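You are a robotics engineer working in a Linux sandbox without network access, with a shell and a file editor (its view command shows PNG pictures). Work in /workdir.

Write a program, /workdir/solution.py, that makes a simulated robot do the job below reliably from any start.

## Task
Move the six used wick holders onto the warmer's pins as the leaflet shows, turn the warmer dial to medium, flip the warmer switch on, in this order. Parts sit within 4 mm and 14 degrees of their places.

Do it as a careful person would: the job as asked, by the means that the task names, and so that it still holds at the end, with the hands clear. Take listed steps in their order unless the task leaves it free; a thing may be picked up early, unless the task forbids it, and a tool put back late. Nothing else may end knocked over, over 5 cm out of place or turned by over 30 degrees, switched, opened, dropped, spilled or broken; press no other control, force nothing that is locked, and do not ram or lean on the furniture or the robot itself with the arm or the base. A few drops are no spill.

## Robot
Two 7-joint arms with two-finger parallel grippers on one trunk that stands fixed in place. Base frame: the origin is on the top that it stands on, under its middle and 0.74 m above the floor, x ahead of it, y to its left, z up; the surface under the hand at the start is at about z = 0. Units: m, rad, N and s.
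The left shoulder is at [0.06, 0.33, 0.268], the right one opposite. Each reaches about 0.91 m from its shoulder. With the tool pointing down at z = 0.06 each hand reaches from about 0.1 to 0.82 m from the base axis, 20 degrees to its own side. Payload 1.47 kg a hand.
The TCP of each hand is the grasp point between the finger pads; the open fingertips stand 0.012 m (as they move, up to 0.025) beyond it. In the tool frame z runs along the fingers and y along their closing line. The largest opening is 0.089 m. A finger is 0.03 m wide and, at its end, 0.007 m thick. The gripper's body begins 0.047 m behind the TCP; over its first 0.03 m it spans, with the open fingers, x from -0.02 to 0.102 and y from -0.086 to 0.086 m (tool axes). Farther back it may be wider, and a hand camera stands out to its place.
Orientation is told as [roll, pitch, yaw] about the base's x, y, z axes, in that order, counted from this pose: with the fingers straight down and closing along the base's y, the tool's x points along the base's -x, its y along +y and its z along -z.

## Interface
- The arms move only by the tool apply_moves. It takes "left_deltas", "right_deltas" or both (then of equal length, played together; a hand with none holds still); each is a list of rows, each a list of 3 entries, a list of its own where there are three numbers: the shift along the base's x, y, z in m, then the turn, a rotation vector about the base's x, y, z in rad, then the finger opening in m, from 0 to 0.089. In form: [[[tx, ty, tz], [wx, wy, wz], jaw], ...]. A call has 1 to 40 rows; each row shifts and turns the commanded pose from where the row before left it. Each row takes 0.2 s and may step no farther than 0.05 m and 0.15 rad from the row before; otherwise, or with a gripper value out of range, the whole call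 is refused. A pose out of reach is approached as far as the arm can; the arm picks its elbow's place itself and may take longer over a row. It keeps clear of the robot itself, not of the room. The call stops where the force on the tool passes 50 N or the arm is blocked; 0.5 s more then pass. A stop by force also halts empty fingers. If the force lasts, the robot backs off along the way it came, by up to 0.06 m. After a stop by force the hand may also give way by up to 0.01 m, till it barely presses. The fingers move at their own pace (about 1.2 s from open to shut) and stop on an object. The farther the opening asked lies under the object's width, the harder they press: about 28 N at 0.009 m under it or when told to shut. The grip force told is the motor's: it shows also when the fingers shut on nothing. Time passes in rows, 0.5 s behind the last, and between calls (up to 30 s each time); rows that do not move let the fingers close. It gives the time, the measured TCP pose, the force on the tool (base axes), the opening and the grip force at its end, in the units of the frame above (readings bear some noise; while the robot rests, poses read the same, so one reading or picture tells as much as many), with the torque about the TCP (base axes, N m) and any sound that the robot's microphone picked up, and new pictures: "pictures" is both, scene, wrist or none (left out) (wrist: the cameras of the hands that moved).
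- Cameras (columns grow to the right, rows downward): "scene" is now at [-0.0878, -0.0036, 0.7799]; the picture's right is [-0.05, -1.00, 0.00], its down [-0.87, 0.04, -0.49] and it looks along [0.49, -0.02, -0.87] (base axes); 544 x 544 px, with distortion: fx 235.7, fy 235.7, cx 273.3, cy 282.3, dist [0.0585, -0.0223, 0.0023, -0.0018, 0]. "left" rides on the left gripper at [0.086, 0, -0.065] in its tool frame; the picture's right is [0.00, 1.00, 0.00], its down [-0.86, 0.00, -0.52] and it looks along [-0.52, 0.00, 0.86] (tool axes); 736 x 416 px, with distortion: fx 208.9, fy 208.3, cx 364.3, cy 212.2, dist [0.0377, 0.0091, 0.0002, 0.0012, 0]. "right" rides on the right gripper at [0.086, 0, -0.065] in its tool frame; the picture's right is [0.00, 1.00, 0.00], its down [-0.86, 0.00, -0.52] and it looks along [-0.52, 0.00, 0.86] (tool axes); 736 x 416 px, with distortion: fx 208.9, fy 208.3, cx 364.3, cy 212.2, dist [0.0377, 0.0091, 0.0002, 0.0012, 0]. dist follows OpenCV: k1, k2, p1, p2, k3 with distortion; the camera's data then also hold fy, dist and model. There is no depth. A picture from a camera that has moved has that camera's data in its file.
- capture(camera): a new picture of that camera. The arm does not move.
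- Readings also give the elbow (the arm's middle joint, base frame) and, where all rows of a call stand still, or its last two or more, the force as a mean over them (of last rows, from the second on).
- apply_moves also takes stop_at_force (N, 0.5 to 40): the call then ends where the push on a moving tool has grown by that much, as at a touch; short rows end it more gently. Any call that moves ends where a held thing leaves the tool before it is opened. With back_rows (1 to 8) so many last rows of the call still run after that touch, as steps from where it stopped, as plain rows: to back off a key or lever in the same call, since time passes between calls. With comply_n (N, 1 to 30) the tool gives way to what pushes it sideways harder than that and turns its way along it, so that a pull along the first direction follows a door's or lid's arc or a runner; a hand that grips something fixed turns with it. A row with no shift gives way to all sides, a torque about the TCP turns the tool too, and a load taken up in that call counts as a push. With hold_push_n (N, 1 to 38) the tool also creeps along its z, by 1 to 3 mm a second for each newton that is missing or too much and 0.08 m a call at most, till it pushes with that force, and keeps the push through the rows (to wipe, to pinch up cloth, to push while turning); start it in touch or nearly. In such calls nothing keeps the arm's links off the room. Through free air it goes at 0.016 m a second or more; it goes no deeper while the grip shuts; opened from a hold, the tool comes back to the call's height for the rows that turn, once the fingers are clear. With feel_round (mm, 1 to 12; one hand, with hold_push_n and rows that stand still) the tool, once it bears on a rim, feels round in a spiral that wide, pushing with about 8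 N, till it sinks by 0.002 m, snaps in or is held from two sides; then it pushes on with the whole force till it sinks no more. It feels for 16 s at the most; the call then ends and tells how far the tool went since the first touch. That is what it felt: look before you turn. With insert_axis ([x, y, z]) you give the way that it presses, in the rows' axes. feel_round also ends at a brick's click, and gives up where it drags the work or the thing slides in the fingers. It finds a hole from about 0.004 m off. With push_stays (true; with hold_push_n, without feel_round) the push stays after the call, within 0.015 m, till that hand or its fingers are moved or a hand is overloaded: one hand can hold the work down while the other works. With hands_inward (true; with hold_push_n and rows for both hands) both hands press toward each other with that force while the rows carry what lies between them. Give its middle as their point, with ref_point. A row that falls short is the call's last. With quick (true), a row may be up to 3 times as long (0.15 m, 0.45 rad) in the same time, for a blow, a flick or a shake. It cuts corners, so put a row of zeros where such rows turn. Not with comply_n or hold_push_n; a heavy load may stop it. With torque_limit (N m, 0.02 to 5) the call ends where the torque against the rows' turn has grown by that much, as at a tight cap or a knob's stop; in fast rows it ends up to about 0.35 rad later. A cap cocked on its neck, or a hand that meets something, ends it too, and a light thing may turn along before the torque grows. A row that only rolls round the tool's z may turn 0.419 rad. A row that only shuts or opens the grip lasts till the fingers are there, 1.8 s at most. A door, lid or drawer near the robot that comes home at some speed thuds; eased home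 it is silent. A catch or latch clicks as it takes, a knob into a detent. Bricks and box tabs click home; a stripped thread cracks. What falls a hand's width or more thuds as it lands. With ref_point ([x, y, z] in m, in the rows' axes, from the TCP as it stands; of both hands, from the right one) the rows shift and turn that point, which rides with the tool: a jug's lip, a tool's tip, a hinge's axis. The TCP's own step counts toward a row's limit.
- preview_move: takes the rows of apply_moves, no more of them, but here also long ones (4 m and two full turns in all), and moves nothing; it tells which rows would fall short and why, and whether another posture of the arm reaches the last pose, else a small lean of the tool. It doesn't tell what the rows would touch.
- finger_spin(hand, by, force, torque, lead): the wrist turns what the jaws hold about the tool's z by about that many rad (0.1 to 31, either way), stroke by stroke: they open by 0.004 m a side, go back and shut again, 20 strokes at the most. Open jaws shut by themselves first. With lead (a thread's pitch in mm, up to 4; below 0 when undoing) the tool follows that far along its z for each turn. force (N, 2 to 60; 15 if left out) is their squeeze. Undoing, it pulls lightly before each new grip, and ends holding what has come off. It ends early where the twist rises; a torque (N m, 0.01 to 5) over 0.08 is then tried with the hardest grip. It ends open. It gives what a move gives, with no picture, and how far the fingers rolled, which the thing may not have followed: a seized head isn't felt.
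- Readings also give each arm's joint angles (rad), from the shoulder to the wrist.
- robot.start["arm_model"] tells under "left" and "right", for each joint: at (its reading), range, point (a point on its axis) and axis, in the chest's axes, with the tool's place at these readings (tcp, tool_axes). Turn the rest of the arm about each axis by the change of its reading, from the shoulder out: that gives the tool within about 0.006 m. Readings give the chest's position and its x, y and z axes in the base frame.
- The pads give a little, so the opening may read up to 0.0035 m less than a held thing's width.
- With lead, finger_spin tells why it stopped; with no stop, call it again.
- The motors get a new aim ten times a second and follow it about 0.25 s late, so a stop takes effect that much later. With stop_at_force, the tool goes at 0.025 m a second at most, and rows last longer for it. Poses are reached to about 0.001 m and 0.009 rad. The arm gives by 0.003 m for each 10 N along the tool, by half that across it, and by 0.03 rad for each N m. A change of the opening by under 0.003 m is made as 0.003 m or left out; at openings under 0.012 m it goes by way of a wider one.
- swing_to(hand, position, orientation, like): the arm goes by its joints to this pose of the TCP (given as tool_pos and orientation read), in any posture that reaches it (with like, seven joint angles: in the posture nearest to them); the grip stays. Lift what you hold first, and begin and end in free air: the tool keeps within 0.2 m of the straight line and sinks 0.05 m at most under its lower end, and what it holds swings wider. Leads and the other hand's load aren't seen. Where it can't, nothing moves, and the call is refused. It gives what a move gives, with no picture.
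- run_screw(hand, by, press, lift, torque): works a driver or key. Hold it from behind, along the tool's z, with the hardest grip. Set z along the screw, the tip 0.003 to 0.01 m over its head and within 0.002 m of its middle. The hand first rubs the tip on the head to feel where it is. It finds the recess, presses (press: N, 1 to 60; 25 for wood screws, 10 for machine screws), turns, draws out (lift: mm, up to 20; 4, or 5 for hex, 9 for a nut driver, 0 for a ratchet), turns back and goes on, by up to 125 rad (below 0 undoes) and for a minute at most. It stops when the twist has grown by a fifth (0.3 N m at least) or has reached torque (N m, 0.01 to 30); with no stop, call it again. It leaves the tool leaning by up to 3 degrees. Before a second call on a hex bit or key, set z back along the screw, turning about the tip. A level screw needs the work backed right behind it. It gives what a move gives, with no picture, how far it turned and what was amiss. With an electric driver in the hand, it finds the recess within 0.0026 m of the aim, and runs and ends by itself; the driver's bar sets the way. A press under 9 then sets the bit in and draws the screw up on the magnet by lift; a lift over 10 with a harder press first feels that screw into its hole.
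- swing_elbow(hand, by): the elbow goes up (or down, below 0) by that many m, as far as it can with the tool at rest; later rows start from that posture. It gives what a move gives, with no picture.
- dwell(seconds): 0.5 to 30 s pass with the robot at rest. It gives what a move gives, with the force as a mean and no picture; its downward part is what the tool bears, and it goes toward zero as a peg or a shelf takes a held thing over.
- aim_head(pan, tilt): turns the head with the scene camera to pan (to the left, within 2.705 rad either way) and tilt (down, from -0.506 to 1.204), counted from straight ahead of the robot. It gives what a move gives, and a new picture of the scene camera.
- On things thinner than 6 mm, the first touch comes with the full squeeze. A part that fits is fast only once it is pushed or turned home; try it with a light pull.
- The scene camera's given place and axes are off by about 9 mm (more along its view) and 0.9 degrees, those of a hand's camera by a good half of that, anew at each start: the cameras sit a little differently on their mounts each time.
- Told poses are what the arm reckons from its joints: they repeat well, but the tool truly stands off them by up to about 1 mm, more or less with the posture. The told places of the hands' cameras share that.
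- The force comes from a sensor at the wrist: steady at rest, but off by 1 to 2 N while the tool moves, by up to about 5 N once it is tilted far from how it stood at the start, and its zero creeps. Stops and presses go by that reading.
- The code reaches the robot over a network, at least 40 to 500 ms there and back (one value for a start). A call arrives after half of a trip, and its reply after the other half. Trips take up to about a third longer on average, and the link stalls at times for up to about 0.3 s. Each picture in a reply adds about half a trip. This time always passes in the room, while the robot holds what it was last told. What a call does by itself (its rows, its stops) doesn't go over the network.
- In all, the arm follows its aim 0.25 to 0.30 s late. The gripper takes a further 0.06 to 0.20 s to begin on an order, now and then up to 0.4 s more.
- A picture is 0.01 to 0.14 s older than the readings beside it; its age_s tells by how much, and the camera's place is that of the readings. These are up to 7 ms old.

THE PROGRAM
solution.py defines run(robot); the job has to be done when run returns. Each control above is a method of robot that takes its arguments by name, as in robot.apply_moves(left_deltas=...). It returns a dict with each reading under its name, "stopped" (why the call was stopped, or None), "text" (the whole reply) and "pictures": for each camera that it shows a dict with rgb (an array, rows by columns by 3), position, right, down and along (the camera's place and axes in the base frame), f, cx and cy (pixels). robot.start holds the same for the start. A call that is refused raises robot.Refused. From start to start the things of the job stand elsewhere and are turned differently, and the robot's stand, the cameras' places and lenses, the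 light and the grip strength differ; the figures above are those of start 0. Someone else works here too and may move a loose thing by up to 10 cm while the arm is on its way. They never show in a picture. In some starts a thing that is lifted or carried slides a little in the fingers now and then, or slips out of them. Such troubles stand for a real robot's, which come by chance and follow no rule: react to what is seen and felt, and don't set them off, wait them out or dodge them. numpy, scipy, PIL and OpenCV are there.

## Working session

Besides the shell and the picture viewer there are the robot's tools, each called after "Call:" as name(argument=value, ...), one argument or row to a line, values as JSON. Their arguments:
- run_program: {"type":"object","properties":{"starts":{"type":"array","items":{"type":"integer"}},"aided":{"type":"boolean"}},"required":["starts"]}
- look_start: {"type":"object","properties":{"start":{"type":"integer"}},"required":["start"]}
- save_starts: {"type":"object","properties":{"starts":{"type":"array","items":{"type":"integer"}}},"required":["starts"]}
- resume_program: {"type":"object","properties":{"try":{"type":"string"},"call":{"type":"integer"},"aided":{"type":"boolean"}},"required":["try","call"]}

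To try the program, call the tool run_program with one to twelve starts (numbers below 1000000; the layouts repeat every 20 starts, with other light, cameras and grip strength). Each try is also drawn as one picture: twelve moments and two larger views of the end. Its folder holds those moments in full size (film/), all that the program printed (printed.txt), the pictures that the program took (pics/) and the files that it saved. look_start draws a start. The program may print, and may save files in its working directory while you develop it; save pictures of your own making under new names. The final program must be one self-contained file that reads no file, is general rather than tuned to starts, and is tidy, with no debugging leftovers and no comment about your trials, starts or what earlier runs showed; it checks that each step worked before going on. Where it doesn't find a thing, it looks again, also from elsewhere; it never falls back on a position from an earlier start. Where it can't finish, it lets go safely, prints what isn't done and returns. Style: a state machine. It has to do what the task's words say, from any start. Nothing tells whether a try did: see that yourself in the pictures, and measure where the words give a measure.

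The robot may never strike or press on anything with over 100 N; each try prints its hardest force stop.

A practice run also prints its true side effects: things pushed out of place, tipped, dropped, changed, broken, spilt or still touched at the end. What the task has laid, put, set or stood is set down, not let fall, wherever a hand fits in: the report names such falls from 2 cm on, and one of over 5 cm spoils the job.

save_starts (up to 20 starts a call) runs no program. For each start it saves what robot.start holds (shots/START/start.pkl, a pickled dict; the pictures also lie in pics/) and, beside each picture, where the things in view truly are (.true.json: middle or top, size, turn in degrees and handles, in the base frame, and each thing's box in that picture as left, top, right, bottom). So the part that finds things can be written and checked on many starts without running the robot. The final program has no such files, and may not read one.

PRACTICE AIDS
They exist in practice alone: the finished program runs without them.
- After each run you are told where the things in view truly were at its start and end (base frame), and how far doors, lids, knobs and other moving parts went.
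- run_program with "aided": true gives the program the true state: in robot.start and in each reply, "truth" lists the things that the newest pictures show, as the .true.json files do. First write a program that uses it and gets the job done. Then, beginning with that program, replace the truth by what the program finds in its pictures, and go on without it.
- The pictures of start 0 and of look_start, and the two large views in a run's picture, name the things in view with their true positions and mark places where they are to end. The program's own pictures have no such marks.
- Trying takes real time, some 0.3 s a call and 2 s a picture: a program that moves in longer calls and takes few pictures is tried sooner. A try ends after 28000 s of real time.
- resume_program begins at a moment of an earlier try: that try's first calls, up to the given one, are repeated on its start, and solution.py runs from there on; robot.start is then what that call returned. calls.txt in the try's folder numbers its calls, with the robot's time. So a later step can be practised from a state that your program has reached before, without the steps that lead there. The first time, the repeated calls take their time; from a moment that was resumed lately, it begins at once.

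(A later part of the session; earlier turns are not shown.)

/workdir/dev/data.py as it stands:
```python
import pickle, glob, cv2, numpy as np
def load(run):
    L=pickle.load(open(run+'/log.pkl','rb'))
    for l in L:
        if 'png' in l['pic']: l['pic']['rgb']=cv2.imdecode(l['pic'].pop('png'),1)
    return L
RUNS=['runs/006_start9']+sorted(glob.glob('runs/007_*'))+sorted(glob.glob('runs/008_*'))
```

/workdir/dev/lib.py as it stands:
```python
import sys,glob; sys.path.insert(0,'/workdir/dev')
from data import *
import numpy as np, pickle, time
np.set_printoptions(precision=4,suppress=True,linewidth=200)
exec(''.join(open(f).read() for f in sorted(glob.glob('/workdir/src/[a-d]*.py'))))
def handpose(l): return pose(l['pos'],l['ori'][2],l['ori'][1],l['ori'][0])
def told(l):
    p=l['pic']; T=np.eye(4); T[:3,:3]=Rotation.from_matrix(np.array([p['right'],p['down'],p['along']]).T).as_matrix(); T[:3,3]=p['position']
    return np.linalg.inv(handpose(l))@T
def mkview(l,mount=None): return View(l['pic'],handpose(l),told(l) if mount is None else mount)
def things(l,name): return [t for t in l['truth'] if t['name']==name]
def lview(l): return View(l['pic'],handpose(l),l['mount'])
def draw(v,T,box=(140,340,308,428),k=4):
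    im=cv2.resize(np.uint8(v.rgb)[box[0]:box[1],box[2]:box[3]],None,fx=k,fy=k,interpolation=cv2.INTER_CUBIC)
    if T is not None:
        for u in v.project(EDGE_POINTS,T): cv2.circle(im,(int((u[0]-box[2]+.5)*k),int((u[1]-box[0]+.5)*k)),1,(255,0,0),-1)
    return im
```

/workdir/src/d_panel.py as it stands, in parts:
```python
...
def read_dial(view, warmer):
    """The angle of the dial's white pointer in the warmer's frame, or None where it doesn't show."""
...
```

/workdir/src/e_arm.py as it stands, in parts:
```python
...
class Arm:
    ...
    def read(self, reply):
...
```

Call:
run_program(
  starts=[200,201,202,203,204,205,206,207,208,209,210,211],
)

```text
start 200: the program ran to its end; ended at 316 s after 174 calls; force stops 0; side effects: none; picture: runs/014_start200/film.png
truly, at the start (base frame, m): used wick holder middle [0.255, 0.222, 0.088], turned 5.0 degrees; used wick holder middle [0.398, 0.233, 0.088], turned 16.0 degrees; used wick holder middle [0.274, 0.342, 0.088], turned -11.0 degrees; used wick holder middle [0.237, -0.226, 0.088], turned -6.0 degrees; used wick holder middle [0.36, -0.211, 0.088], turned 22.0 degrees; used wick holder middle [0.266, -0.387, 0.088], turned -6.0 degrees; warmer dial middle [0.247, 0.0, 0.066], turned to 0.0 degrees (shut 0.0, open 210.0); warmer switch middle [0.247, -0.085, 0.058], turned to -0.0 degrees (shut 0.0, open 24.0); cured candle middle [0.36, -0.211, 0.053], turned -63.0 degrees; cured candle middle [0.398, 0.233, 0.053], turned -81.0 degrees; cured candle middle [0.255, 0.222, 0.053], turned -73.0 degrees; cured candle middle [0.237, -0.226, 0.053], turned -110.0 degrees; cured candle middle [0.274, 0.342, 0.053], turned -77.0 degrees; leaflet middle [0.617, 0.076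, 0.133], turned -85.0 degrees; cured candle middle [0.266, -0.387, 0.053], turned -118.0 degrees
truly, at the end (base frame, m): used wick holder middle [0.355, 0.105, 0.082], turned 0.0 degrees; used wick holder middle [0.355, 0.062, 0.082], turned 0.0 degrees; used wick holder middle [0.355, 0.021, 0.082], turned 0.0 degrees; used wick holder middle [0.356, -0.063, 0.082], turned 0.0 degrees; used wick holder middle [0.355, -0.021, 0.082], turned 0.0 degrees; used wick holder middle [0.354, -0.105, 0.082], turned 0.0 degrees; warmer dial middle [0.247, 0.0, 0.066], turned to 139.2 degrees (shut 0.0, open 210.0); warmer switch middle [0.247, -0.085, 0.058], turned to 24.0 degrees (shut 0.0, open 24.0); cured candle middle [0.266, -0.387, 0.053], turned -118.0 degrees; cured candle middle [0.274, 0.342, 0.053], turned -77.0 degrees; cured candle middle [0.255, 0.222, 0.053], turned -73.0 degrees; cured candle middle [0.237, -0.226, 0.053], turned -110.0 degrees; cured candle middle [0.398, 0.233, 0.053], turned -81.0 degrees; cured candle middle [0.36, -0.211, 0.053], turned -63.0 degrees
truly, parts that move: warmer dial turns from 0 (shut) to 210 (open) degrees: 0 at the start, 0 to 139.2 on the way, 139.2 at the end; warmer switch turns from 0 (shut) to 24 (open) degrees: -0 at the start, -0 to 24 on the way, 24 at the end
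Done: six holders on the pins, dial at medium, warmer on.
unusual: {} touches 6

start 201: the program ran to its end; ended at 347 s after 174 calls; force stops 0; side effects: none; picture: runs/014_start201/film.png
truly, at the start (base frame, m): used wick holder middle [0.262, 0.193, 0.088], turned -41.0 degrees; used wick holder middle [0.387, 0.227, 0.088], turned 15.0 degrees; used wick holder middle [0.335, 0.369, 0.088], turned -36.0 degrees; used wick holder middle [0.209, -0.245, 0.088], turned -13.0 degrees; used wick holder middle [0.354, -0.197, 0.088], turned 23.0 degrees; used wick holder middle [0.342, -0.39, 0.088], turned 56.0 degrees; warmer dial middle [0.247, 0.0, 0.066], turned to 0.0 degrees (shut 0.0, open 210.0); warmer switch middle [0.247, -0.085, 0.058], turned to -0.0 degrees (shut 0.0, open 24.0); cured candle middle [0.387, 0.227, 0.053], turned -82.0 degrees; cured candle middle [0.335, 0.369, 0.053], turned -102.0 degrees; cured candle middle [0.262, 0.193, 0.053], turned -119.0 degrees; cured candle middle [0.354, -0.197, 0.053], turned -62.0 degrees; leaflet middle [0.626, 0.004, 0.133], turned -88.0 degrees; cured candle middle [0.209, -0.245, 0.053], turned -117.0 degrees
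truly, at the end (base frame, m): used wick holder middle [0.355, 0.105, 0.082], turned 0.0 degrees; used wick holder middle [0.355, 0.064, 0.082], turned 0.0 degrees; used wick holder middle [0.355, 0.02, 0.082], turned -1.0 degrees; used wick holder middle [0.355, -0.062, 0.082], turned 0.0 degrees; used wick holder middle [0.356, -0.021, 0.082], turned 0.0 degrees; used wick holder middle [0.354, -0.105, 0.082], turned 0.0 degrees; warmer dial middle [0.247, 0.0, 0.066], turned to 140.5 degrees (shut 0.0, open 210.0); warmer switch middle [0.247, -0.085, 0.058], turned to 24.0 degrees (shut 0.0, open 24.0); cured candle middle [0.342, -0.39, 0.053], turned -56.0 degrees; cured candle middle [0.335, 0.369, 0.053], turned -102.0 degrees; cured candle middle [0.209, -0.245, 0.053], turned -117.0 degrees; cured candle middle [0.387, 0.227, 0.053], turned -82.0 degrees; cured candle middle [0.354, -0.197, 0.053], turned -62.0 degrees; cured candle middle [0.262, 0.193, 0.053], turned -119.0 degrees
truly, parts that move: warmer dial turns from 0 (shut) to 210 (open) degrees: 0 at the start, 0 to 140.5 on the way, 140.5 at the end; warmer switch turns from 0 (shut) to 24 (open) degrees: -0 at the start, -0 to 24 on the way, 24 at the end
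Done: six holders on the pins, dial at medium, warmer on.
unusual: {} touches 6

start 202: the program ran to its end; ended at 315 s after 174 calls; force stops 0; side effects: none; picture: runs/014_start202/film.png
truly, at the start (base frame, m): used wick holder middle [0.245, 0.091, 0.088], turned -18.0 degrees; used wick holder middle [0.46, 0.119, 0.088], turned 10.0 degrees; used wick holder middle [0.25, 0.275, 0.088], turned 0.0 degrees; used wick holder middle [0.233, -0.35, 0.088], turned 20.0 degrees; used wick holder middle [0.431, -0.299, 0.088], turned -5.0 degrees; used wick holder middle [0.458, -0.441, 0.088], turned 20.0 degrees; warmer dial middle [0.247, -0.1, 0.066], turned to 0.0 degrees (shut 0.0, open 210.0); warmer switch middle [0.247, -0.185, 0.058], turned to -0.0 degrees (shut 0.0, open 24.0); cured candle middle [0.431, -0.299, 0.053], turned -90.0 degrees; cured candle middle [0.233, -0.35, 0.053], turned -84.0 degrees; cured candle middle [0.458, -0.441, 0.053], turned -92.0 degrees; cured candle middle [0.245, 0.091, 0.053], turned -96.0 degrees; leaflet middle [0.648, -0.068, 0.133], turned -94.0 degrees; cured candle middle [0.46, 0.119, 0.053], turned -87.0 degrees; cured candle middle [0.25, 0.275, 0.053], turned -66.0 degrees
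truly, at the end (base frame, m): used wick holder middle [0.355, 0.006, 0.082], turned 0.0 degrees; used wick holder middle [0.354, -0.037, 0.082], turned 0.0 degrees; used wick holder middle [0.355, -0.079, 0.082], turned 0.0 degrees; used wick holder middle [0.355, -0.163, 0.082], turned 0.0 degrees; used wick holder middle [0.355, -0.121, 0.082], turned 0.0 degrees; used wick holder middle [0.356, -0.205, 0.082], turned -1.0 degrees; warmer dial middle [0.247, -0.1, 0.066], turned to 139.9 degrees (shut 0.0, open 210.0); warmer switch middle [0.247, -0.185, 0.058], turned to 24.0 degrees (shut 0.0, open 24.0); cured candle middle [0.25, 0.275, 0.053], turned -66.0 degrees; cured candle middle [0.458, -0.441, 0.053], turned -92.0 degrees; cured candle middle [0.233, -0.35, 0.053], turned -84.0 degrees; cured candle middle [0.431, -0.299, 0.053], turned -90.0 degrees; cured candle middle [0.245, 0.091, 0.053], turned -96.0 degrees; cured candle middle [0.46, 0.119, 0.053], turned -87.0 degrees
truly, parts that move: warmer dial turns from 0 (shut) to 210 (open) degrees: 0 at the start, 0 to 139.9 on the way, 139.9 at the end; warmer switch turns from 0 (shut) to 24 (open) degrees: -0 at the start, -0 to 24 on the way, 24 at the end
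Done: six holders on the pins, dial at medium, warmer on.
unusual: {} touches 6

start 203: the program ran to its end; ended at 305 s after 174 calls; force stops 0; side effects: none; picture: runs/014_start203/film.png
truly, at the start (base frame, m): used wick holder middle [0.222, 0.076, 0.088], turned 12.0 degrees; used wick holder middle [0.412, 0.054, 0.088], turned 30.0 degrees; used wick holder middle [0.259, 0.231, 0.088], turned -10.0 degrees; used wick holder middle [0.236, -0.36, 0.088], turned -13.0 degrees; used wick holder middle [0.371, -0.35, 0.088], turned 11.0 degrees; used wick holder middle [0.267, -0.514, 0.088], turned 4.0 degrees; warmer dial middle [0.197, -0.15, 0.066], turned to 0.0 degrees (shut 0.0, open 210.0); warmer switch middle [0.197, -0.235, 0.058], turned to -0.0 degrees (shut 0.0, open 24.0); cured candle middle [0.412, 0.054, 0.053], turned -67.0 degrees; cured candle middle [0.222, 0.076, 0.053], turned -66.0 degrees; leaflet middle [0.604, -0.084, 0.133], turned -89.0 degrees; cured candle middle [0.259, 0.231, 0.053], turned -76.0 degrees
truly, at the end (base frame, m): used wick holder middle [0.305, -0.087, 0.082], turned 0.0 degrees; used wick holder middle [0.305, -0.046, 0.082], turned 0.0 degrees; used wick holder middle [0.305, -0.129, 0.082], turned 0.0 degrees; used wick holder middle [0.305, -0.213, 0.082], turned 0.0 degrees; used wick holder middle [0.305, -0.171, 0.082], turned 0.0 degrees; used wick holder middle [0.305, -0.256, 0.082], turned 1.0 degrees; warmer dial middle [0.197, -0.15, 0.066], turned to 141.2 degrees (shut 0.0, open 210.0); warmer switch middle [0.197, -0.235, 0.058], turned to 24.0 degrees (shut 0.0, open 24.0); cured candle middle [0.267, -0.514, 0.053], turned -108.0 degrees; cured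 candle middle [0.259, 0.231, 0.053], turned -76.0 degrees; cured candle middle [0.236, -0.36, 0.053], turned -117.0 degrees; cured candle middle [0.371, -0.35, 0.053], turned -74.0 degrees
truly, parts that move: warmer dial turns from 0 (shut) to 210 (open) degrees: 0 at the start, 0 to 141.2 on the way, 141.2 at the end; warmer switch turns from 0 (shut) to 24 (open) degrees: -0 at the start, -0 to 24 on the way, 24 at the end
Done: six holders on the pins, dial at medium, warmer on.
unusual: {} touches 6

start 204: the program ran to its end; ended at 346 s after 174 calls; force stops 0; side effects: none; picture: runs/014_start204/film.png
truly, at the start (base frame, m): used wick holder middle [0.237, 0.053, 0.088], turned 15.0 degrees; used wick holder middle [0.411, 0.073, 0.088], turned -2.0 degrees; used wick holder middle [0.28, 0.206, 0.088], turned -42.0 degrees; used wick holder middle [0.242, -0.378, 0.088], turned 25.0 degrees; used wick holder middle [0.379, -0.344, 0.088], turned -4.0 degrees; used wick holder middle [0.353, -0.487, 0.088], turned 29.0 degrees; warmer dial middle [0.197, -0.15, 0.066], turned to 0.0 degrees (shut 0.0, open 210.0); warmer switch middle [0.197, -0.235, 0.058], turned to -0.0 degrees (shut 0.0, open 24.0); cured candle middle [0.237, 0.053, 0.053], turned -63.0 degrees; cured candle middle [0.411, 0.073, 0.053], turned -99.0 degrees; cured candle middle [0.379, -0.344, 0.053], turned -89.0 degrees; cured candle middle [0.242, -0.378, 0.053], turned -79.0 degrees; leaflet middle [0.591, -0.068, 0.133], turned -92.0 degrees; cured candle middle [0.353, -0.487, 0.053], turned -83.0 degrees; cured candle middle [0.28, 0.206, 0.053], turned -108.0 degrees
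truly, at the end (base frame, m): used wick holder middle [0.305, -0.045, 0.082], turned 0.0 degrees; used wick holder middle [0.306, -0.087, 0.082], turned 0.0 degrees; used wick holder middle [0.304, -0.129, 0.082], turned 0.0 degrees; used wick holder middle [0.305, -0.213, 0.082], turned 0.0 degrees; used wick holder middle [0.305, -0.171, 0.082], turned 0.0 degrees; used wick holder middle [0.305, -0.255, 0.082], turned 0.0 degrees; warmer dial middle [0.197, -0.15, 0.066], turned to 141.2 degrees (shut 0.0, open 210.0); warmer switch middle [0.197, -0.235, 0.058], turned to 24.0 degrees (shut 0.0, open 24.0); cured candle middle [0.353, -0.487, 0.053], turned -83.0 degrees; cured candle middle [0.242, -0.378, 0.053], turned -79.0 degrees; cured candle middle [0.28, 0.206, 0.053], turned -108.0 degrees; cured candle middle [0.379, -0.344, 0.053], turned -89.0 degrees
truly, parts that move: warmer dial turns from 0 (shut) to 210 (open) degrees: 0 at the start, 0 to 141.2 on the way, 141.2 at the end; warmer switch turns from 0 (shut) to 24 (open) degrees: -0 at the start, -0 to 24 on the way, 24 at the end
Done: six holders on the pins, dial at medium, warmer on.
unusual: {} touches 6

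start 205: the program ran to its end; ended at 299 s after 174 calls; force stops 0; side effects: none; picture: runs/014_start205/film.png
truly, at the start (base frame, m): used wick holder middle [0.242, 0.207, 0.088], turned -29.0 degrees; used wick holder middle [0.384, 0.192, 0.088], turned 0.0 degrees; used wick holder middle [0.303, 0.393, 0.088], turned -44.0 degrees; used wick holder middle [0.2, -0.239, 0.088], turned 9.0 degrees; used wick holder middle [0.372, -0.189, 0.088], turned 9.0 degrees; used wick holder middle [0.393, -0.346, 0.088], turned 37.0 degrees; warmer dial middle [0.197, 0.0, 0.066], turned to 0.0 degrees (shut 0.0, open 210.0); warmer switch middle [0.197, -0.085, 0.058], turned to -0.0 degrees (shut 0.0, open 24.0); cured candle middle [0.384, 0.192, 0.053], turned -97.0 degrees; cured candle middle [0.242, 0.207, 0.053], turned -107.0 degrees; leaflet middle [0.569, 0.104, 0.133], turned -88.0 degrees; cured candle middle [0.372, -0.189, 0.053], turned -76.0 degrees; cured candle middle [0.303, 0.393, 0.053], turned -110.0 degrees; cured candle middle [0.2, -0.239, 0.053], turned -95.0 degrees; cured candle middle [0.393, -0.346, 0.053], turned -75.0 degrees
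truly, at the end (base frame, m): used wick holder middle [0.305, 0.063, 0.082], turned 1.0 degrees; used wick holder middle [0.305, 0.106, 0.082], turned 0.0 degrees; used wick holder middle [0.306, 0.02, 0.082], turned 0.0 degrees; used wick holder middle [0.306, -0.064, 0.082], turned 0.0 degrees; used wick holder middle [0.305, -0.021, 0.082], turned 0.0 degrees; used wick holder middle [0.305, -0.104, 0.082], turned 0.0 degrees; warmer dial middle [0.197, 0.0, 0.066], turned to 140.0 degrees (shut 0.0, open 210.0); warmer switch middle [0.197, -0.085, 0.058], turned to 24.0 degrees (shut 0.0, open 24.0); cured candle middle [0.303, 0.393, 0.053], turned -110.0 degrees; cured candle middle [0.393, -0.346, 0.053], turned -75.0 degrees; cured candle middle [0.2, -0.239, 0.053], turned -95.0 degrees; cured candle middle [0.242, 0.207, 0.053], turned -107.0 degrees; cured candle middle [0.384, 0.192, 0.053], turned -97.0 degrees; cured candle middle [0.372, -0.189, 0.053], turned -76.0 degrees
truly, parts that move: warmer dial turns from 0 (shut) to 210 (open) degrees: 0 at the start, 0 to 140 on the way, 140 at the end; warmer switch turns from 0 (shut) to 24 (open) degrees: -0 at the start, -0 to 24 on the way, 24 at the end
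Done: six holders on the pins, dial at medium, warmer on.
unusual: {} touches 6

start 206: the program ran to its end; ended at 313 s after 174 calls; force stops 0; side effects: none; picture: runs/014_start206/film.png
truly, at the start (base frame, m): used wick holder middle [0.257, 0.113, 0.088], turned -13.0 degrees; used wick holder middle [0.452, 0.061, 0.088], turned -5.0 degrees; used wick holder middle [0.453, 0.191, 0.088], turned -46.0 degrees; used wick holder middle [0.245, -0.409, 0.088], turned 20.0 degrees; used wick holder middle [0.446, -0.343, 0.088], turned 0.0 degrees; used wick holder middle [0.237, -0.538, 0.088], turned 46.0 degrees; warmer dial middle [0.247, -0.15, 0.066], turned to 0.0 degrees (shut 0.0, open 210.0); warmer switch middle [0.247, -0.235, 0.058], turned to -0.0 degrees (shut 0.0, open 24.0); cured candle middle [0.446, -0.343, 0.053], turned -85.0 degrees; cured candle middle [0.245, -0.409, 0.053], turned -84.0 degrees; cured candle middle [0.452, 0.061, 0.053], turned -102.0 degrees; cured candle middle [0.257, 0.113, 0.053], turned -91.0 degrees; cured candle middle [0.453, 0.191, 0.053], turned -112.0 degrees; cured candle middle [0.237, -0.538, 0.053], turned -66.0 degrees; leaflet middle [0.625, -0.151, 0.133], turned -90.0 degrees
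truly, at the end (base frame, m): used wick holder middle [0.354, -0.087, 0.082], turned 0.0 degrees; used wick holder middle [0.355, -0.045, 0.082], turned 0.0 degrees; used wick holder middle [0.355, -0.129, 0.082], turned 0.0 degrees; used wick holder middle [0.356, -0.213, 0.082], turned 0.0 degrees; used wick holder middle [0.356, -0.17, 0.082], turned 1.0 degrees; used wick holder middle [0.355, -0.255, 0.082], turned 0.0 degrees; warmer dial middle [0.247, -0.15, 0.066], turned to 139.8 degrees (shut 0.0, open 210.0); warmer switch middle [0.247, -0.235, 0.058], turned to 24.0 degrees (shut 0.0, open 24.0); cured candle middle [0.237, -0.538, 0.053], turned -66.0 degrees; cured candle middle [0.245, -0.409, 0.053], turned -84.0 degrees; cured candle middle [0.446, -0.343, 0.053], turned -85.0 degrees; cured candle middle [0.453, 0.191, 0.053], turned -112.0 degrees; cured candle middle [0.257, 0.113, 0.053], turned -91.0 degrees
truly, parts that move: warmer dial turns from 0 (shut) to 210 (open) degrees: 0 at the start, 0 to 139.8 on the way, 139.8 at the end; warmer switch turns from 0 (shut) to 24 (open) degrees: -0 at the start, -0 to 24 on the way, 24 at the end
Done: six holders on the pins, dial at medium, warmer on.
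unusual: {} touches 6

start 207: the program ran to its end; ended at 329 s after 174 calls; force stops 0; side effects: none; picture: runs/014_start207/film.png
truly, at the start (base frame, m): used wick holder middle [0.226, 0.144, 0.088], turned -4.0 degrees; used wick holder middle [0.356, 0.143, 0.088], turned 4.0 degrees; used wick holder middle [0.432, 0.307, 0.088], turned -46.0 degrees; used wick holder middle [0.257, -0.241, 0.088], turned 31.0 degrees; used wick holder middle [0.401, -0.281, 0.088], turned -20.0 degrees; used wick holder middle [0.306, -0.42, 0.088], turned 37.0 degrees; warmer dial middle [0.247, -0.05, 0.066], turned to 0.0 degrees (shut 0.0, open 210.0); warmer switch middle [0.247, -0.135, 0.058], turned to -0.0 degrees (shut 0.0, open 24.0); cured candle middle [0.356, 0.143, 0.053], turned -93.0 degrees; cured candle middle [0.226, 0.144, 0.053], turned -82.0 degrees; cured candle middle [0.401, -0.281, 0.053], turned -105.0 degrees; cured candle middle [0.257, -0.241, 0.053], turned -73.0 degrees; cured candle middle [0.432, 0.307, 0.053], turned -112.0 degrees; leaflet middle [0.647, -0.035, 0.133], turned -89.0 degrees; cured candle middle [0.306, -0.42, 0.053], turned -75.0 degrees
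truly, at the end (base frame, m): used wick holder middle [0.356, 0.013, 0.082], turned -1.0 degrees; used wick holder middle [0.355, 0.055, 0.082], turned 0.0 degrees; used wick holder middle [0.356, -0.029, 0.082], turned 0.0 degrees; used wick holder middle [0.356, -0.07, 0.082], turned -1.0 degrees; used wick holder middle [0.355, -0.113, 0.082], turned 0.0 degrees; used wick holder middle [0.354, -0.155, 0.082], turned 0.0 degrees; warmer dial middle [0.247, -0.05, 0.066], turned to 144.2 degrees (shut 0.0, open 210.0); warmer switch middle [0.247, -0.135, 0.058], turned to 24.0 degrees (shut 0.0, open 24.0); cured candle middle [0.306, -0.42, 0.053], turned -75.0 degrees; cured candle middle [0.432, 0.307, 0.053], turned -112.0 degrees; cured candle middle [0.401, -0.281, 0.053], turned -105.0 degrees; cured candle middle [0.257, -0.241, 0.053], turned -73.0 degrees; cured candle middle [0.356, 0.143, 0.053], turned -93.0 degrees; cured candle middle [0.226, 0.144, 0.053], turned -82.0 degrees
truly, parts that move: warmer dial turns from 0 (shut) to 210 (open) degrees: 0 at the start, 0 to 144.2 on the way, 144.2 at the end; warmer switch turns from 0 (shut) to 24 (open) degrees: -0 at the start, -0 to 24 on the way, 24 at the end
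Done: six holders on the pins, dial at medium, warmer on.
unusual: {} touches 6

start 208: the program ran to its end; ended at 346 s after 174 calls; force stops 0; side effects: none; picture: runs/014_start208/film.png
truly, at the start (base frame, m): used wick holder middle [0.254, 0.272, 0.088], turned 1.0 degrees; used wick holder middle [0.387, 0.199, 0.088], turned 27.0 degrees; used wick holder middle [0.4, 0.35, 0.088], turned 5.0 degrees; used wick holder middle [0.205, -0.226, 0.088], turned 26.0 degrees; used wick holder middle [0.433, -0.217, 0.088], turned 10.0 degrees; used wick holder middle [0.352, -0.363, 0.088], turned 44.0 degrees; warmer dial middle [0.247, 0.0, 0.066], turned to 0.0 degrees (shut 0.0, open 210.0); warmer switch middle [0.247, -0.085, 0.058], turned to -0.0 degrees (shut 0.0, open 24.0); cured candle middle [0.387, 0.199, 0.053], turned -70.0 degrees; cured candle middle [0.433, -0.217, 0.053], turned -75.0 degrees; cured candle middle [0.4, 0.35, 0.053], turned -61.0 degrees; cured candle middle [0.254, 0.272, 0.053], turned -77.0 degrees; leaflet middle [0.623, 0.034, 0.133], turned -86.0 degrees; cured candle middle [0.205, -0.226, 0.053], turned -78.0 degrees; cured candle middle [0.352, -0.363, 0.053], turned -68.0 degrees
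truly, at the end (base frame, m): used wick holder middle [0.355, 0.062, 0.082], turned 1.0 degrees; used wick holder middle [0.354, 0.105, 0.082], turned 0.0 degrees; used wick holder middle [0.355, 0.022, 0.082], turned 0.0 degrees; used wick holder middle [0.355, -0.063, 0.082], turned 0.0 degrees; used wick holder middle [0.355, -0.021, 0.082], turned 0.0 degrees; used wick holder middle [0.355, -0.105, 0.082], turned 0.0 degrees; warmer dial middle [0.247, 0.0, 0.066], turned to 139.3 degrees (shut 0.0, open 210.0); warmer switch middle [0.247, -0.085, 0.058], turned to 24.0 degrees (shut 0.0, open 24.0); cured candle middle [0.352, -0.363, 0.053], turned -68.0 degrees; cured candle middle [0.4, 0.35, 0.053], turned -61.0 degrees; cured candle middle [0.254, 0.272, 0.053], turned -77.0 degrees; cured candle middle [0.205, -0.226, 0.053], turned -78.0 degrees; cured candle middle [0.387, 0.199, 0.053], turned -70.0 degrees; cured candle middle [0.433, -0.217, 0.053], turned -75.0 degrees
truly, parts that move: warmer dial turns from 0 (shut) to 210 (open) degrees: 0 at the start, 0 to 140.4 on the way, 139.3 at the end; warmer switch turns from 0 (shut) to 24 (open) degrees: -0 at the start, -0 to 24 on the way, 24 at the end
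Done: six holders on the pins, dial at medium, warmer on.
unusual: {} touches 6

start 209: the program ran to its end; ended at 311 s after 174 calls; force stops 0; side effects: none; picture: runs/014_start209/film.png
truly, at the start (base frame, m): used wick holder middle [0.183, 0.194, 0.088], turned 25.0 degrees; used wick holder middle [0.346, 0.22, 0.088], turned 14.0 degrees; used wick holder middle [0.363, 0.374, 0.088], turned -2.0 degrees; used wick holder middle [0.234, -0.223, 0.088], turned 39.0 degrees; used wick holder middle [0.371, -0.219, 0.088], turned 18.0 degrees; used wick holder middle [0.205, -0.38, 0.088], turned 5.0 degrees; warmer dial middle [0.197, 0.0, 0.066], turned to 0.0 degrees (shut 0.0, open 210.0); warmer switch middle [0.197, -0.085, 0.058], turned to -0.0 degrees (shut 0.0, open 24.0); cured candle middle [0.346, 0.22, 0.053], turned -83.0 degrees; cured candle middle [0.183, 0.194, 0.053], turned -53.0 degrees; cured candle middle [0.371, -0.219, 0.053], turned -67.0 degrees; cured candle middle [0.363, 0.374, 0.053], turned -68.0 degrees; leaflet middle [0.586, 0.026, 0.133], turned -96.0 degrees; cured candle middle [0.234, -0.223, 0.053], turned -65.0 degrees
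truly, at the end (base frame, m): used wick holder middle [0.305, 0.104, 0.082], turned 0.0 degrees; used wick holder middle [0.306, 0.063, 0.082], turned 0.0 degrees; used wick holder middle [0.305, 0.021, 0.082], turned 0.0 degrees; used wick holder middle [0.305, -0.063, 0.082], turned 0.0 degrees; used wick holder middle [0.306, -0.021, 0.082], turned 0.0 degrees; used wick holder middle [0.304, -0.104, 0.082], turned -1.0 degrees; warmer dial middle [0.197, 0.0, 0.066], turned to 137.6 degrees (shut 0.0, open 210.0); warmer switch middle [0.197, -0.085, 0.058], turned to 24.0 degrees (shut 0.0, open 24.0); cured candle middle [0.363, 0.374, 0.053], turned -68.0 degrees; cured candle middle [0.205, -0.38, 0.053], turned -107.0 degrees; cured candle middle [0.346, 0.22, 0.053], turned -83.0 degrees; cured candle middle [0.234, -0.223, 0.053], turned -65.0 degrees; cured candle middle [0.371, -0.219, 0.053], turned -67.0 degrees; cured candle middle [0.183, 0.194, 0.053], turned -53.0 degrees
truly, parts that move: warmer dial turns from 0 (shut) to 210 (open) degrees: 0 at the start, 0 to 137.7 on the way, 137.6 at the end; warmer switch turns from 0 (shut) to 24 (open) degrees: -0 at the start, -0 to 24 on the way, 24 at the end
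Done: six holders on the pins, dial at medium, warmer on.
unusual: {} touches 6

start 210: the program ran to its end; ended at 333 s after 174 calls; force stops 0; side effects: none; picture: runs/014_start210/film.png
truly, at the start (base frame, m): used wick holder middle [0.228, 0.213, 0.088], turned -37.0 degrees; used wick holder middle [0.453, 0.184, 0.088], turned -1.0 degrees; used wick holder middle [0.408, 0.29, 0.088], turned -26.0 degrees; used wick holder middle [0.305, -0.254, 0.088], turned 22.0 degrees; used wick holder middle [0.438, -0.267, 0.088], turned 0.0 degrees; used wick holder middle [0.26, -0.408, 0.088], turned -13.0 degrees; warmer dial middle [0.247, -0.05, 0.066], turned to 0.0 degrees (shut 0.0, open 210.0); warmer switch middle [0.247, -0.135, 0.058], turned to -0.0 degrees (shut 0.0, open 24.0); cured candle middle [0.305, -0.254, 0.053], turned -82.0 degrees; cured candle middle [0.438, -0.267, 0.053], turned -85.0 degrees; cured candle middle [0.453, 0.184, 0.053], turned -98.0 degrees; cured candle middle [0.408, 0.29, 0.053], turned -92.0 degrees; cured candle middle [0.228, 0.213, 0.053], turned -115.0 degrees; leaflet middle [0.632, -0.063, 0.133], turned -90.0 degrees; cured candle middle [0.26, -0.408, 0.053], turned -125.0 degrees
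truly, at the end (base frame, m): used wick holder middle [0.354, 0.013, 0.082], turned 0.0 degrees; used wick holder middle [0.355, 0.055, 0.082], turned 0.0 degrees; used wick holder middle [0.355, -0.029, 0.082], turned 0.0 degrees; used wick holder middle [0.355, -0.071, 0.082], turned 0.0 degrees; used wick holder middle [0.355, -0.113, 0.082], turned 0.0 degrees; used wick holder middle [0.355, -0.156, 0.082], turned 0.0 degrees; warmer dial middle [0.247, -0.05, 0.066], turned to 139.4 degrees (shut 0.0, open 210.0); warmer switch middle [0.247, -0.135, 0.058], turned to 24.0 degrees (shut 0.0, open 24.0); cured candle middle [0.26, -0.408, 0.053], turned -125.0 degrees; cured candle middle [0.408, 0.29, 0.053], turned -92.0 degrees; cured candle middle [0.305, -0.254, 0.053], turned -82.0 degrees; cured candle middle [0.228, 0.213, 0.053], turned -115.0 degrees; cured candle middle [0.438, -0.267, 0.053], turned -85.0 degrees; cured candle middle [0.453, 0.184, 0.053], turned -98.0 degrees
truly, parts that move: warmer dial turns from 0 (shut) to 210 (open) degrees: 0 at the start, 0 to 139.4 on the way, 139.4 at the end; warmer switch turns from 0 (shut) to 24 (open) degrees: -0 at the start, -0 to 24 on the way, 24 at the end
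Done: six holders on the pins, dial at medium, warmer on.
unusual: {} touches 6

start 211: the program ran to its end; ended at 332 s after 174 calls; force stops 0; side effects: none; picture: runs/014_start211/film.png
truly, at the start (base frame, m): used wick holder middle [0.192, 0.218, 0.088], turned -33.0 degrees; used wick holder middle [0.394, 0.142, 0.088], turned 19.0 degrees; used wick holder middle [0.332, 0.253, 0.088], turned -13.0 degrees; used wick holder middle [0.231, -0.276, 0.088], turned -9.0 degrees; used wick holder middle [0.359, -0.291, 0.088], turned -5.0 degrees; used wick holder middle [0.269, -0.432, 0.088], turned 41.0 degrees; warmer dial middle [0.197, -0.05, 0.066], turned to 0.0 degrees (shut 0.0, open 210.0); warmer switch middle [0.197, -0.135, 0.058], turned to -0.0 degrees (shut 0.0, open 24.0); cured candle middle [0.394, 0.142, 0.053], turned -78.0 degrees; cured candle middle [0.359, -0.291, 0.053], turned -90.0 degrees; cured candle middle [0.332, 0.253, 0.053], turned -79.0 degrees; cured candle middle [0.231, -0.276, 0.053], turned -113.0 degrees; leaflet middle [0.575, 0.019, 0.133], turned -94.0 degrees; cured candle middle [0.192, 0.218, 0.053], turned -111.0 degrees; cured candle middle [0.269, -0.432, 0.053], turned -71.0 degrees
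truly, at the end (base frame, m): used wick holder middle [0.305, 0.013, 0.082], turned 0.0 degrees; used wick holder middle [0.304, 0.056, 0.082], turned 0.0 degrees; used wick holder middle [0.305, -0.029, 0.082], turned 0.0 degrees; used wick holder middle [0.305, -0.071, 0.082], turned 0.0 degrees; used wick holder middle [0.305, -0.113, 0.082], turned 0.0 degrees; used wick holder middle [0.305, -0.155, 0.082], turned 0.0 degrees; warmer dial middle [0.197, -0.05, 0.066], turned to 139.5 degrees (shut 0.0, open 210.0); warmer switch middle [0.197, -0.135, 0.058], turned to 24.0 degrees (shut 0.0, open 24.0); cured candle middle [0.269, -0.432, 0.053], turned -71.0 degrees; cured candle middle [0.332, 0.253, 0.053], turned -79.0 degrees; cured candle middle [0.359, -0.291, 0.053], turned -90.0 degrees; cured candle middle [0.231, -0.276, 0.053], turned -113.0 degrees; cured candle middle [0.192, 0.218, 0.053], turned -111.0 degrees; cured candle middle [0.394, 0.142, 0.053], turned -78.0 degrees
truly, parts that move: warmer dial turns from 0 (shut) to 210 (open) degrees: 0 at the start, 0 to 139.6 on the way, 139.5 at the end; warmer switch turns from 0 (shut) to 24 (open) degrees: -0 at the start, -0 to 24 on the way, 24 at the end
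Done: six holders on the pins, dial at medium, warmer on.
unusual: {} touches 6
```

```bash
cd /workdir && for s in 200 201 202 203 204 205 206 207 208 209 210 211; do echo -n "$s: "; grep "  grip" runs/014_start$s/trace.txt | python3 -c "
import sys,re
print(' | '.join('%5.1f %4.0f'%(lambda v:(v[2],v[4]))([float(x) for x in re.findall(r'-?[\d.]+(?:e-?\+?\d+)?',l)]) for l in sys.stdin))"; done
cat > /tmp/t.py <<'E'
exec(open('/workdir/dev/lib.py').read())
for s in range(200,212):
    L=pickle.load(open(f'/workdir/runs/014_start{s}/log.pkl','rb'))
    out=[]
    for l in L:
        if l['tag'] in('turn_dial','flip_switch'):
            l['pic']['rgb']=cv2.imdecode(l['pic']['png'],1)
            p=read_dial(lview(l),l['warmer']); out.append(None if p is None else round(np.degrees(p),1))
    print(s,out)
E
python3 /tmp/t.py; sed -n '/turn_dial/,$p' runs/014_start207/trace.txt | cut -c1-220 | head -30
```

```text
200:   0.9    2 |   0.1    0 |   1.2   -7 |  -0.6   -2 |  -0.7   -3 |  -1.7   -3
201:   0.2   -7 |   0.4   -8 |   0.8   -0 |   0.7   -1 |   0.2   -6 |   1.5    0
202:  -1.5    0 |  -0.3   -5 |   0.9   -1 |   0.0   -3 |   0.4   -5 |  -0.5   -5
203:  -0.5  -10 |  -2.1   -2 |   0.3   -2 |   0.4    0 |  -0.5  -15 |   0.3  -11
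204:  -3.6  -22 |   0.8   -4 |  -0.3    0 |   1.0   -0 |  -0.3   -4 |   0.8   -2
205:   0.2   -4 |   0.7   -1 |   0.2   -6 |   0.3    1 |   1.6    3 |  -2.0   -5
206:  -0.1   -7 |   2.0  -16 |   0.3  -10 |  -0.4  -11 |   0.0   -2 |   0.8  -21
207:   0.3    5 |   0.2    2 |   0.3    4 |   0.9   -2 |   0.2   -1 |   0.8   -4
208:   1.1  -13 |  -1.4   -4 |   1.0   -1 |   0.8   -1 |  -2.7   -6 |  -1.1    5
209:   1.3    4 |   0.1   10 |   0.2    3 |   0.7   -8 |   0.2   -5 |   0.5   -7
210:   1.1    1 |   0.5  -13 |   0.1    1 |   0.1   -1 |  -0.4   -0 |   0.3   -7
211:   0.7  -11 |   0.9    5 |   1.2   -6 |   1.1   -1 |   0.3   20 |   0.6    8
200 [np.float64(-0.6), np.float64(-137.9), np.float64(-138.9)]
201 [np.float64(0.7), np.float64(-140.2), np.float64(-141.1)]
202 [np.float64(0.1), np.float64(-141.2), np.float64(-140.2)]
203 [np.float64(1.1), np.float64(-140.5), np.float64(-140.9)]
204 [np.float64(1.7), np.float64(-141.0), np.float64(-139.9)]
205 [np.float64(0.1), np.float64(-138.7), np.float64(-139.4)]
206 [np.float64(-1.0), np.float64(-139.7), np.float64(-139.6)]
207 [np.float64(3.8), np.float64(-142.4), np.float64(-145.0)]
208 [np.float64(0.7), np.float64(-138.5), np.float64(-138.8)]
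209 [np.float64(-2.6), np.float64(-137.1), np.float64(-136.9)]
210 [np.float64(-0.8), np.float64(-139.8), np.float64(-138.1)]
211 [np.float64(0.2), np.float64(-138.5), np.float64(-138.9)]
turn_dial pin None
  move right [ 0.2466 -0.0897  0.1528] -3.14 {} -> [ 0.2464 -0.0902  0.1524] [-3.15  0.    0.  ] gap 0.0889 F [-0.3  0.2 -0.3] None t=287.1
  move right [ 0.2467 -0.0899  0.155 ] None {'pace': 0.02} -> [ 0.2465 -0.0898  0.155 ] [-3.15 -0.    0.  ] gap 0.0889 F [ 0.2 -0.4 -0.1] None t=289.3
  move right [ 0.2468 -0.0497  0.155 ] -0.32 {} -> [ 0.2459 -0.0497  0.155 ] [-0.31  0.    0.  ] gap 0.0460 F [-0.2 -0.2 -0.3] None t=294.2
  move right [ 0.2468 -0.0497  0.0858] None {'pace': 0.005, 'touch': 5} -> [ 0.2473 -0.0498  0.0864] [-0.31  0.    0.  ] gap 0.0460 F [ 0.2 -0.4 -0.3] None t=297.8
  move right None None {'jaw': 0.022, 'rest': 3} -> [ 0.2471 -0.0503  0.0864] [-0.31  0.    0.  ] gap 0.0339 F [-0.2 -1.9 -0.2] None t=299.9
  move right [ 0.2468 -0.0497  0.0858] -2.83 {'rest': 2} -> [ 0.2467 -0.0502  0.0863] [-2.83 -0.    0.  ] gap 0.0339 F [-2.8 -3.2  0.4] None t=304.6
  move right None None {'jaw': 0.046, 'rest': 3} -> [ 0.2467 -0.0502  0.0862] [-2.83 -0.01  0.  ] gap 0.0464 F [ 0.1 -0.3 -0.1] None t=307.0
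turn_dial pin None
  move right [ 0.2467 -0.0502  0.155 ] None {'pace': 0.02} -> [ 0.2474 -0.0503  0.1558] [-2.83  0.   -0.  ] gap 0.0464 F [ 0.1 -0.1 -0.1] None t=308.5
  move right [ 0.2467 -0.0797  0.1528] -3.14 {} -> [ 0.2471 -0.0794  0.1525] [-3.14  0.    0.  ] gap 0.0889 F [ 0.1 -0.3 -0.3] None t=309.8
flip_switch pin None
  move right [ 0.2467 -0.0796  0.155 ] None {'pace': 0.02} -> [ 0.2471 -0.0795  0.1547] [-3.14  0.    0.  ] gap 0.0889 F [ 0.2 -0.5 -0.4] None t=312.0
  move right [ 0.2465 -0.1437  0.155 ] -3.14 {} -> [ 0.2463 -0.1435  0.1548] [-3.14 -0.   -0.  ] gap 0.0000 F [ 0.2 -0.4 -0.2] None t=313.7
  move right None None {'jaw': 0.0, 'rest': 3} -> [ 0.2463 -0.1433  0.1549] [-3.14 -0.   -0.  ] gap 0.0000 F [ 0.3 -0.4 -0.3] None t=315.2
  move right [ 0.2465 -0.1437  0.0978] None {'pace': 0.02} -> [ 0.2466 -0.1439  0.0982] [-3.14 -0.01  0.  ] gap 0.0000 F [-0.1 -0.5 -0.4] None t=316.5
  move right [ 0.2465 -0.1437  0.0808] None {'pace': 0.001, 'touch': 8} -> [ 0.2467 -0.1436  0.0846] [-3.14 -0.   -0.  ] gap 0.0000 F [-0.1 -0.7  2. ] stopped in row 18 (right hand): the force on the tool changed by as m
  ['heard: click']
  move right [ 0.2467 -0.1436  0.155 ] None {'pace': 0.02} -> [ 0.2464 -0.144   0.1551] [-3.15 -0.   -0.  ] gap 0.0000 F [ 0.3 -0.7 -0.2] None t=322.3
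  move right [ 0.2466 -0.0897  0.1528] -3.14 {} -> [ 0.2465 -0.0886  0.1521] [-3.15  0.    0.  ] gap 0.0729 F [ 0.4 -0.5 -0.3] None t=323.6
  move right [ 0.2465 -0.0893  0.24  ] None {'pace': 0.04} -> [ 0.2464 -0.0898  0.2396] [-3.15  0.    0.  ] gap 0.0885 F [ 0.1 -0.1 -0.3] None t=326.2
  move right [ 0.3  -0.47  0.32] -3.14 {} -> [ 0.3007 -0.4697  0.3199] [-3.15  0.    0.  ] gap 0.0885 F [-0.1 -0.4  0. ] None t=328.9
```

```bash
cd /workdir && grep -H "slid" runs/*/printed.txt | cut -c1-120; grep -H "unusual" runs/*/printed.txt | grep -v "{} touches 6" | cut -c1-160
```

```text
runs/010_start15/printed.txt:slid 0 [  0.8   0.1  -2.7   5.  -15.2  -4.6]
runs/010_start15/printed.txt:slid 5 [ 0.7  0.1 -3.5  8.2 -5.  -4. ]
runs/011_start16/printed.txt:slid 2 [  0.1  -0.1  -2.1 -11.7 -25.    5.5]
runs/011_start16/printed.txt:slid 4 [  2.3  -0.1   0.7  -6.9 -16.7   2. ]
runs/011_start16/printed.txt:slid 4 [  2.3  -0.1   0.6  -9.2 -18.8   2.6]
runs/011_start16/printed.txt:slid 5 [  2.2  -0.1  -1.9  -4.9 -11.6   4.7]
runs/011_start17/printed.txt:slid 3 [  0.3  -0.1  -2.8 -11.3  -6.9   7.8]
runs/011_start17/printed.txt:slid 5 [ 0.4 -0.1 -3.6 -9.2 -5.3  5.6]
runs/011_start18/printed.txt:slid 1 [ 0.2  0.  -3.2 -0.8 -5.   0.2]
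runs/011_start18/printed.txt:slid 4 [ 1.  -0.1 -2.4  5.7 -4.  -1.3]
runs/011_start19/printed.txt:slid 2 [ 0.000e+00 -1.000e-01 -6.200e+00 -5.000e+00 -2.242e+02 -1.660e+01]
runs/011_start19/printed.txt:slid 3 [ -3.6  -0.3  -0.    0.5 202.3 -15.3]
runs/011_start19/printed.txt:slid 3 [-1.  -0.3 -1.4  7.4 72.4 11.5]
runs/011_start19/printed.txt:slid 3 [ -0.6  -0.3  -5.4   9.8 -82.7  13.2]
runs/011_start33/printed.txt:slid 5 [ 2.000e-01  1.000e-01 -3.000e+00 -1.230e+01 -1.557e+02  1.000e-01]
runs/011_start34/printed.txt:slid 3 [ 0.8 -0.2 -2.9 -0.3  2.   2.5]
runs/011_start41/printed.txt:slid 1 [  0.6  -0.2  -2.3   1.6 -20.6   2.6]
runs/011_start42/printed.txt:slid 3 [ 0.4 -0.1 -3.5 -3.8 -1.5  3.5]
runs/012_start109/printed.txt:slid 2 [   1    0  -10   -2 -282    2]
runs/012_start109/printed.txt:slid 2 [   2    0  -10   -7 -284   -1]
runs/012_start110/printed.txt:slid 2 [  0   0  -5 -10  -8   6]
runs/012_start19/printed.txt:slid 4 [   0    0   -9    4 -269   17]
runs/012_start109/printed.txt:unusual: {'line_up': 7, 'thread': 7} touches 8
runs/013_start0/printed.txt:unusual: {} touches 0
runs/013_start2/printed.txt:unusual: {} touches 0
runs/013_start5/printed.txt:unusual: {} touches 0
runs/013_start8/printed.txt:unusual: {'find_warmer': 6, 'measure_warmer': 6, 'survey': 1, 'approach': 3, 'pinch': 3} touches 0
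```

Call:
run_program(
  starts=[19,109],
)

```text
start 19: the program ran to its end; ended at 325 s after 174 calls; force stops 0; side effects: none; picture: runs/015_start19/film.png
truly, at the start (base frame, m): used wick holder middle [0.223, 0.093, 0.088], turned 17.0 degrees; used wick holder middle [0.406, 0.108, 0.088], turned 25.0 degrees; used wick holder middle [0.238, 0.249, 0.088], turned -43.0 degrees; used wick holder middle [0.28, -0.331, 0.088], turned 26.0 degrees; used wick holder middle [0.43, -0.301, 0.088], turned 6.0 degrees; used wick holder middle [0.268, -0.444, 0.088], turned 28.0 degrees; warmer dial middle [0.247, -0.1, 0.066], turned to 0.0 degrees (shut 0.0, open 210.0); warmer switch middle [0.247, -0.185, 0.058], turned to -0.0 degrees (shut 0.0, open 24.0); cured candle middle [0.43, -0.301, 0.053], turned -79.0 degrees; cured candle middle [0.28, -0.331, 0.053], turned -78.0 degrees; cured candle middle [0.406, 0.108, 0.053], turned -72.0 degrees; cured candle middle [0.268, -0.444, 0.053], turned -84.0 degrees; cured candle middle [0.223, 0.093, 0.053], turned -61.0 degrees; cured candle middle [0.238, 0.249, 0.053], turned -109.0 degrees; leaflet middle [0.649, -0.109, 0.133], turned -93.0 degrees
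truly, at the end (base frame, m): used wick holder middle [0.355, 0.004, 0.082], turned 0.0 degrees; used wick holder middle [0.355, -0.037, 0.082], turned 0.0 degrees; used wick holder middle [0.355, -0.079, 0.082], turned 0.0 degrees; used wick holder middle [0.356, -0.163, 0.082], turned 0.0 degrees; used wick holder middle [0.354, -0.121, 0.082], turned 0.0 degrees; used wick holder middle [0.355, -0.204, 0.082], turned 0.0 degrees; warmer dial middle [0.247, -0.1, 0.066], turned to 139.5 degrees (shut 0.0, open 210.0); warmer switch middle [0.247, -0.185, 0.058], turned to 24.0 degrees (shut 0.0, open 24.0); cured candle middle [0.268, -0.444, 0.053], turned -84.0 degrees; cured candle middle [0.238, 0.249, 0.053], turned -109.0 degrees; cured candle middle [0.28, -0.331, 0.053], turned -78.0 degrees; cured candle middle [0.43, -0.301, 0.053], turned -79.0 degrees; cured candle middle [0.406, 0.108, 0.053], turned -72.0 degrees; cured candle middle [0.223, 0.093, 0.053], turned -61.0 degrees
truly, parts that move: warmer dial turns from 0 (shut) to 210 (open) degrees: 0 at the start, 0 to 139.5 on the way, 139.5 at the end; warmer switch turns from 0 (shut) to 24 (open) degrees: -0 at the start, -0 to 24 on the way, 24 at the end
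slid 3 [  0   0  -5   0 -12   0]
Done: six holders on the pins, dial at medium, warmer on.
unusual: {} touches 6

start 109: the program ran to its end; ended at 335 s after 185 calls; force stops 0; side effects: none; picture: runs/015_start109/film.png
truly, at the start (base frame, m): used wick holder middle [0.183, 0.194, 0.088], turned 25.0 degrees; used wick holder middle [0.346, 0.22, 0.088], turned 14.0 degrees; used wick holder middle [0.363, 0.374, 0.088], turned -2.0 degrees; used wick holder middle [0.234, -0.223, 0.088], turned 39.0 degrees; used wick holder middle [0.371, -0.219, 0.088], turned 18.0 degrees; used wick holder middle [0.205, -0.38, 0.088], turned 5.0 degrees; warmer dial middle [0.197, 0.0, 0.066], turned to 0.0 degrees (shut 0.0, open 210.0); warmer switch middle [0.197, -0.085, 0.058], turned to -0.0 degrees (shut 0.0, open 24.0); leaflet middle [0.586, 0.026, 0.133], turned -96.0 degrees; cured candle middle [0.371, -0.219, 0.053], turned -67.0 degrees; cured candle middle [0.346, 0.22, 0.053], turned -83.0 degrees; cured candle middle [0.183, 0.194, 0.053], turned -53.0 degrees; cured candle middle [0.363, 0.374, 0.053], turned -68.0 degrees
truly, at the end (base frame, m): used wick holder middle [0.305, 0.105, 0.082], turned 2.0 degrees; used wick holder middle [0.305, 0.063, 0.082], turned 0.0 degrees; used wick holder middle [0.305, 0.02, 0.082], turned 1.0 degrees; used wick holder middle [0.305, -0.063, 0.082], turned 0.0 degrees; used wick holder middle [0.305, -0.022, 0.082], turned 0.0 degrees; used wick holder middle [0.305, -0.105, 0.082], turned 0.0 degrees; warmer dial middle [0.197, 0.0, 0.066], turned to 139.9 degrees (shut 0.0, open 210.0); warmer switch middle [0.197, -0.085, 0.058], turned to 24.0 degrees (shut 0.0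, open 24.0); cured candle middle [0.363, 0.374, 0.053], turned -68.0 degrees; cured candle middle [0.205, -0.38, 0.053], turned -107.0 degrees; cured candle middle [0.346, 0.22, 0.053], turned -83.0 degrees; cured candle middle [0.234, -0.223, 0.053], turned -65.0 degrees; cured candle middle [0.371, -0.219, 0.053], turned -67.0 degrees; cured candle middle [0.183, 0.194, 0.053], turned -53.0 degrees
truly, parts that move: warmer dial turns from 0 (shut) to 210 (open) degrees: 0 at the start, 0 to 139.9 on the way, 139.9 at the end; warmer switch turns from 0 (shut) to 24 (open) degrees: -0 at the start, -0 to 24 on the way, 24 at the end
slid 5 [  1   0  -2  -2 120   1]
Done: six holders on the pins, dial at medium, warmer on.
unusual: {'flip_switch': 2} touches 6
```

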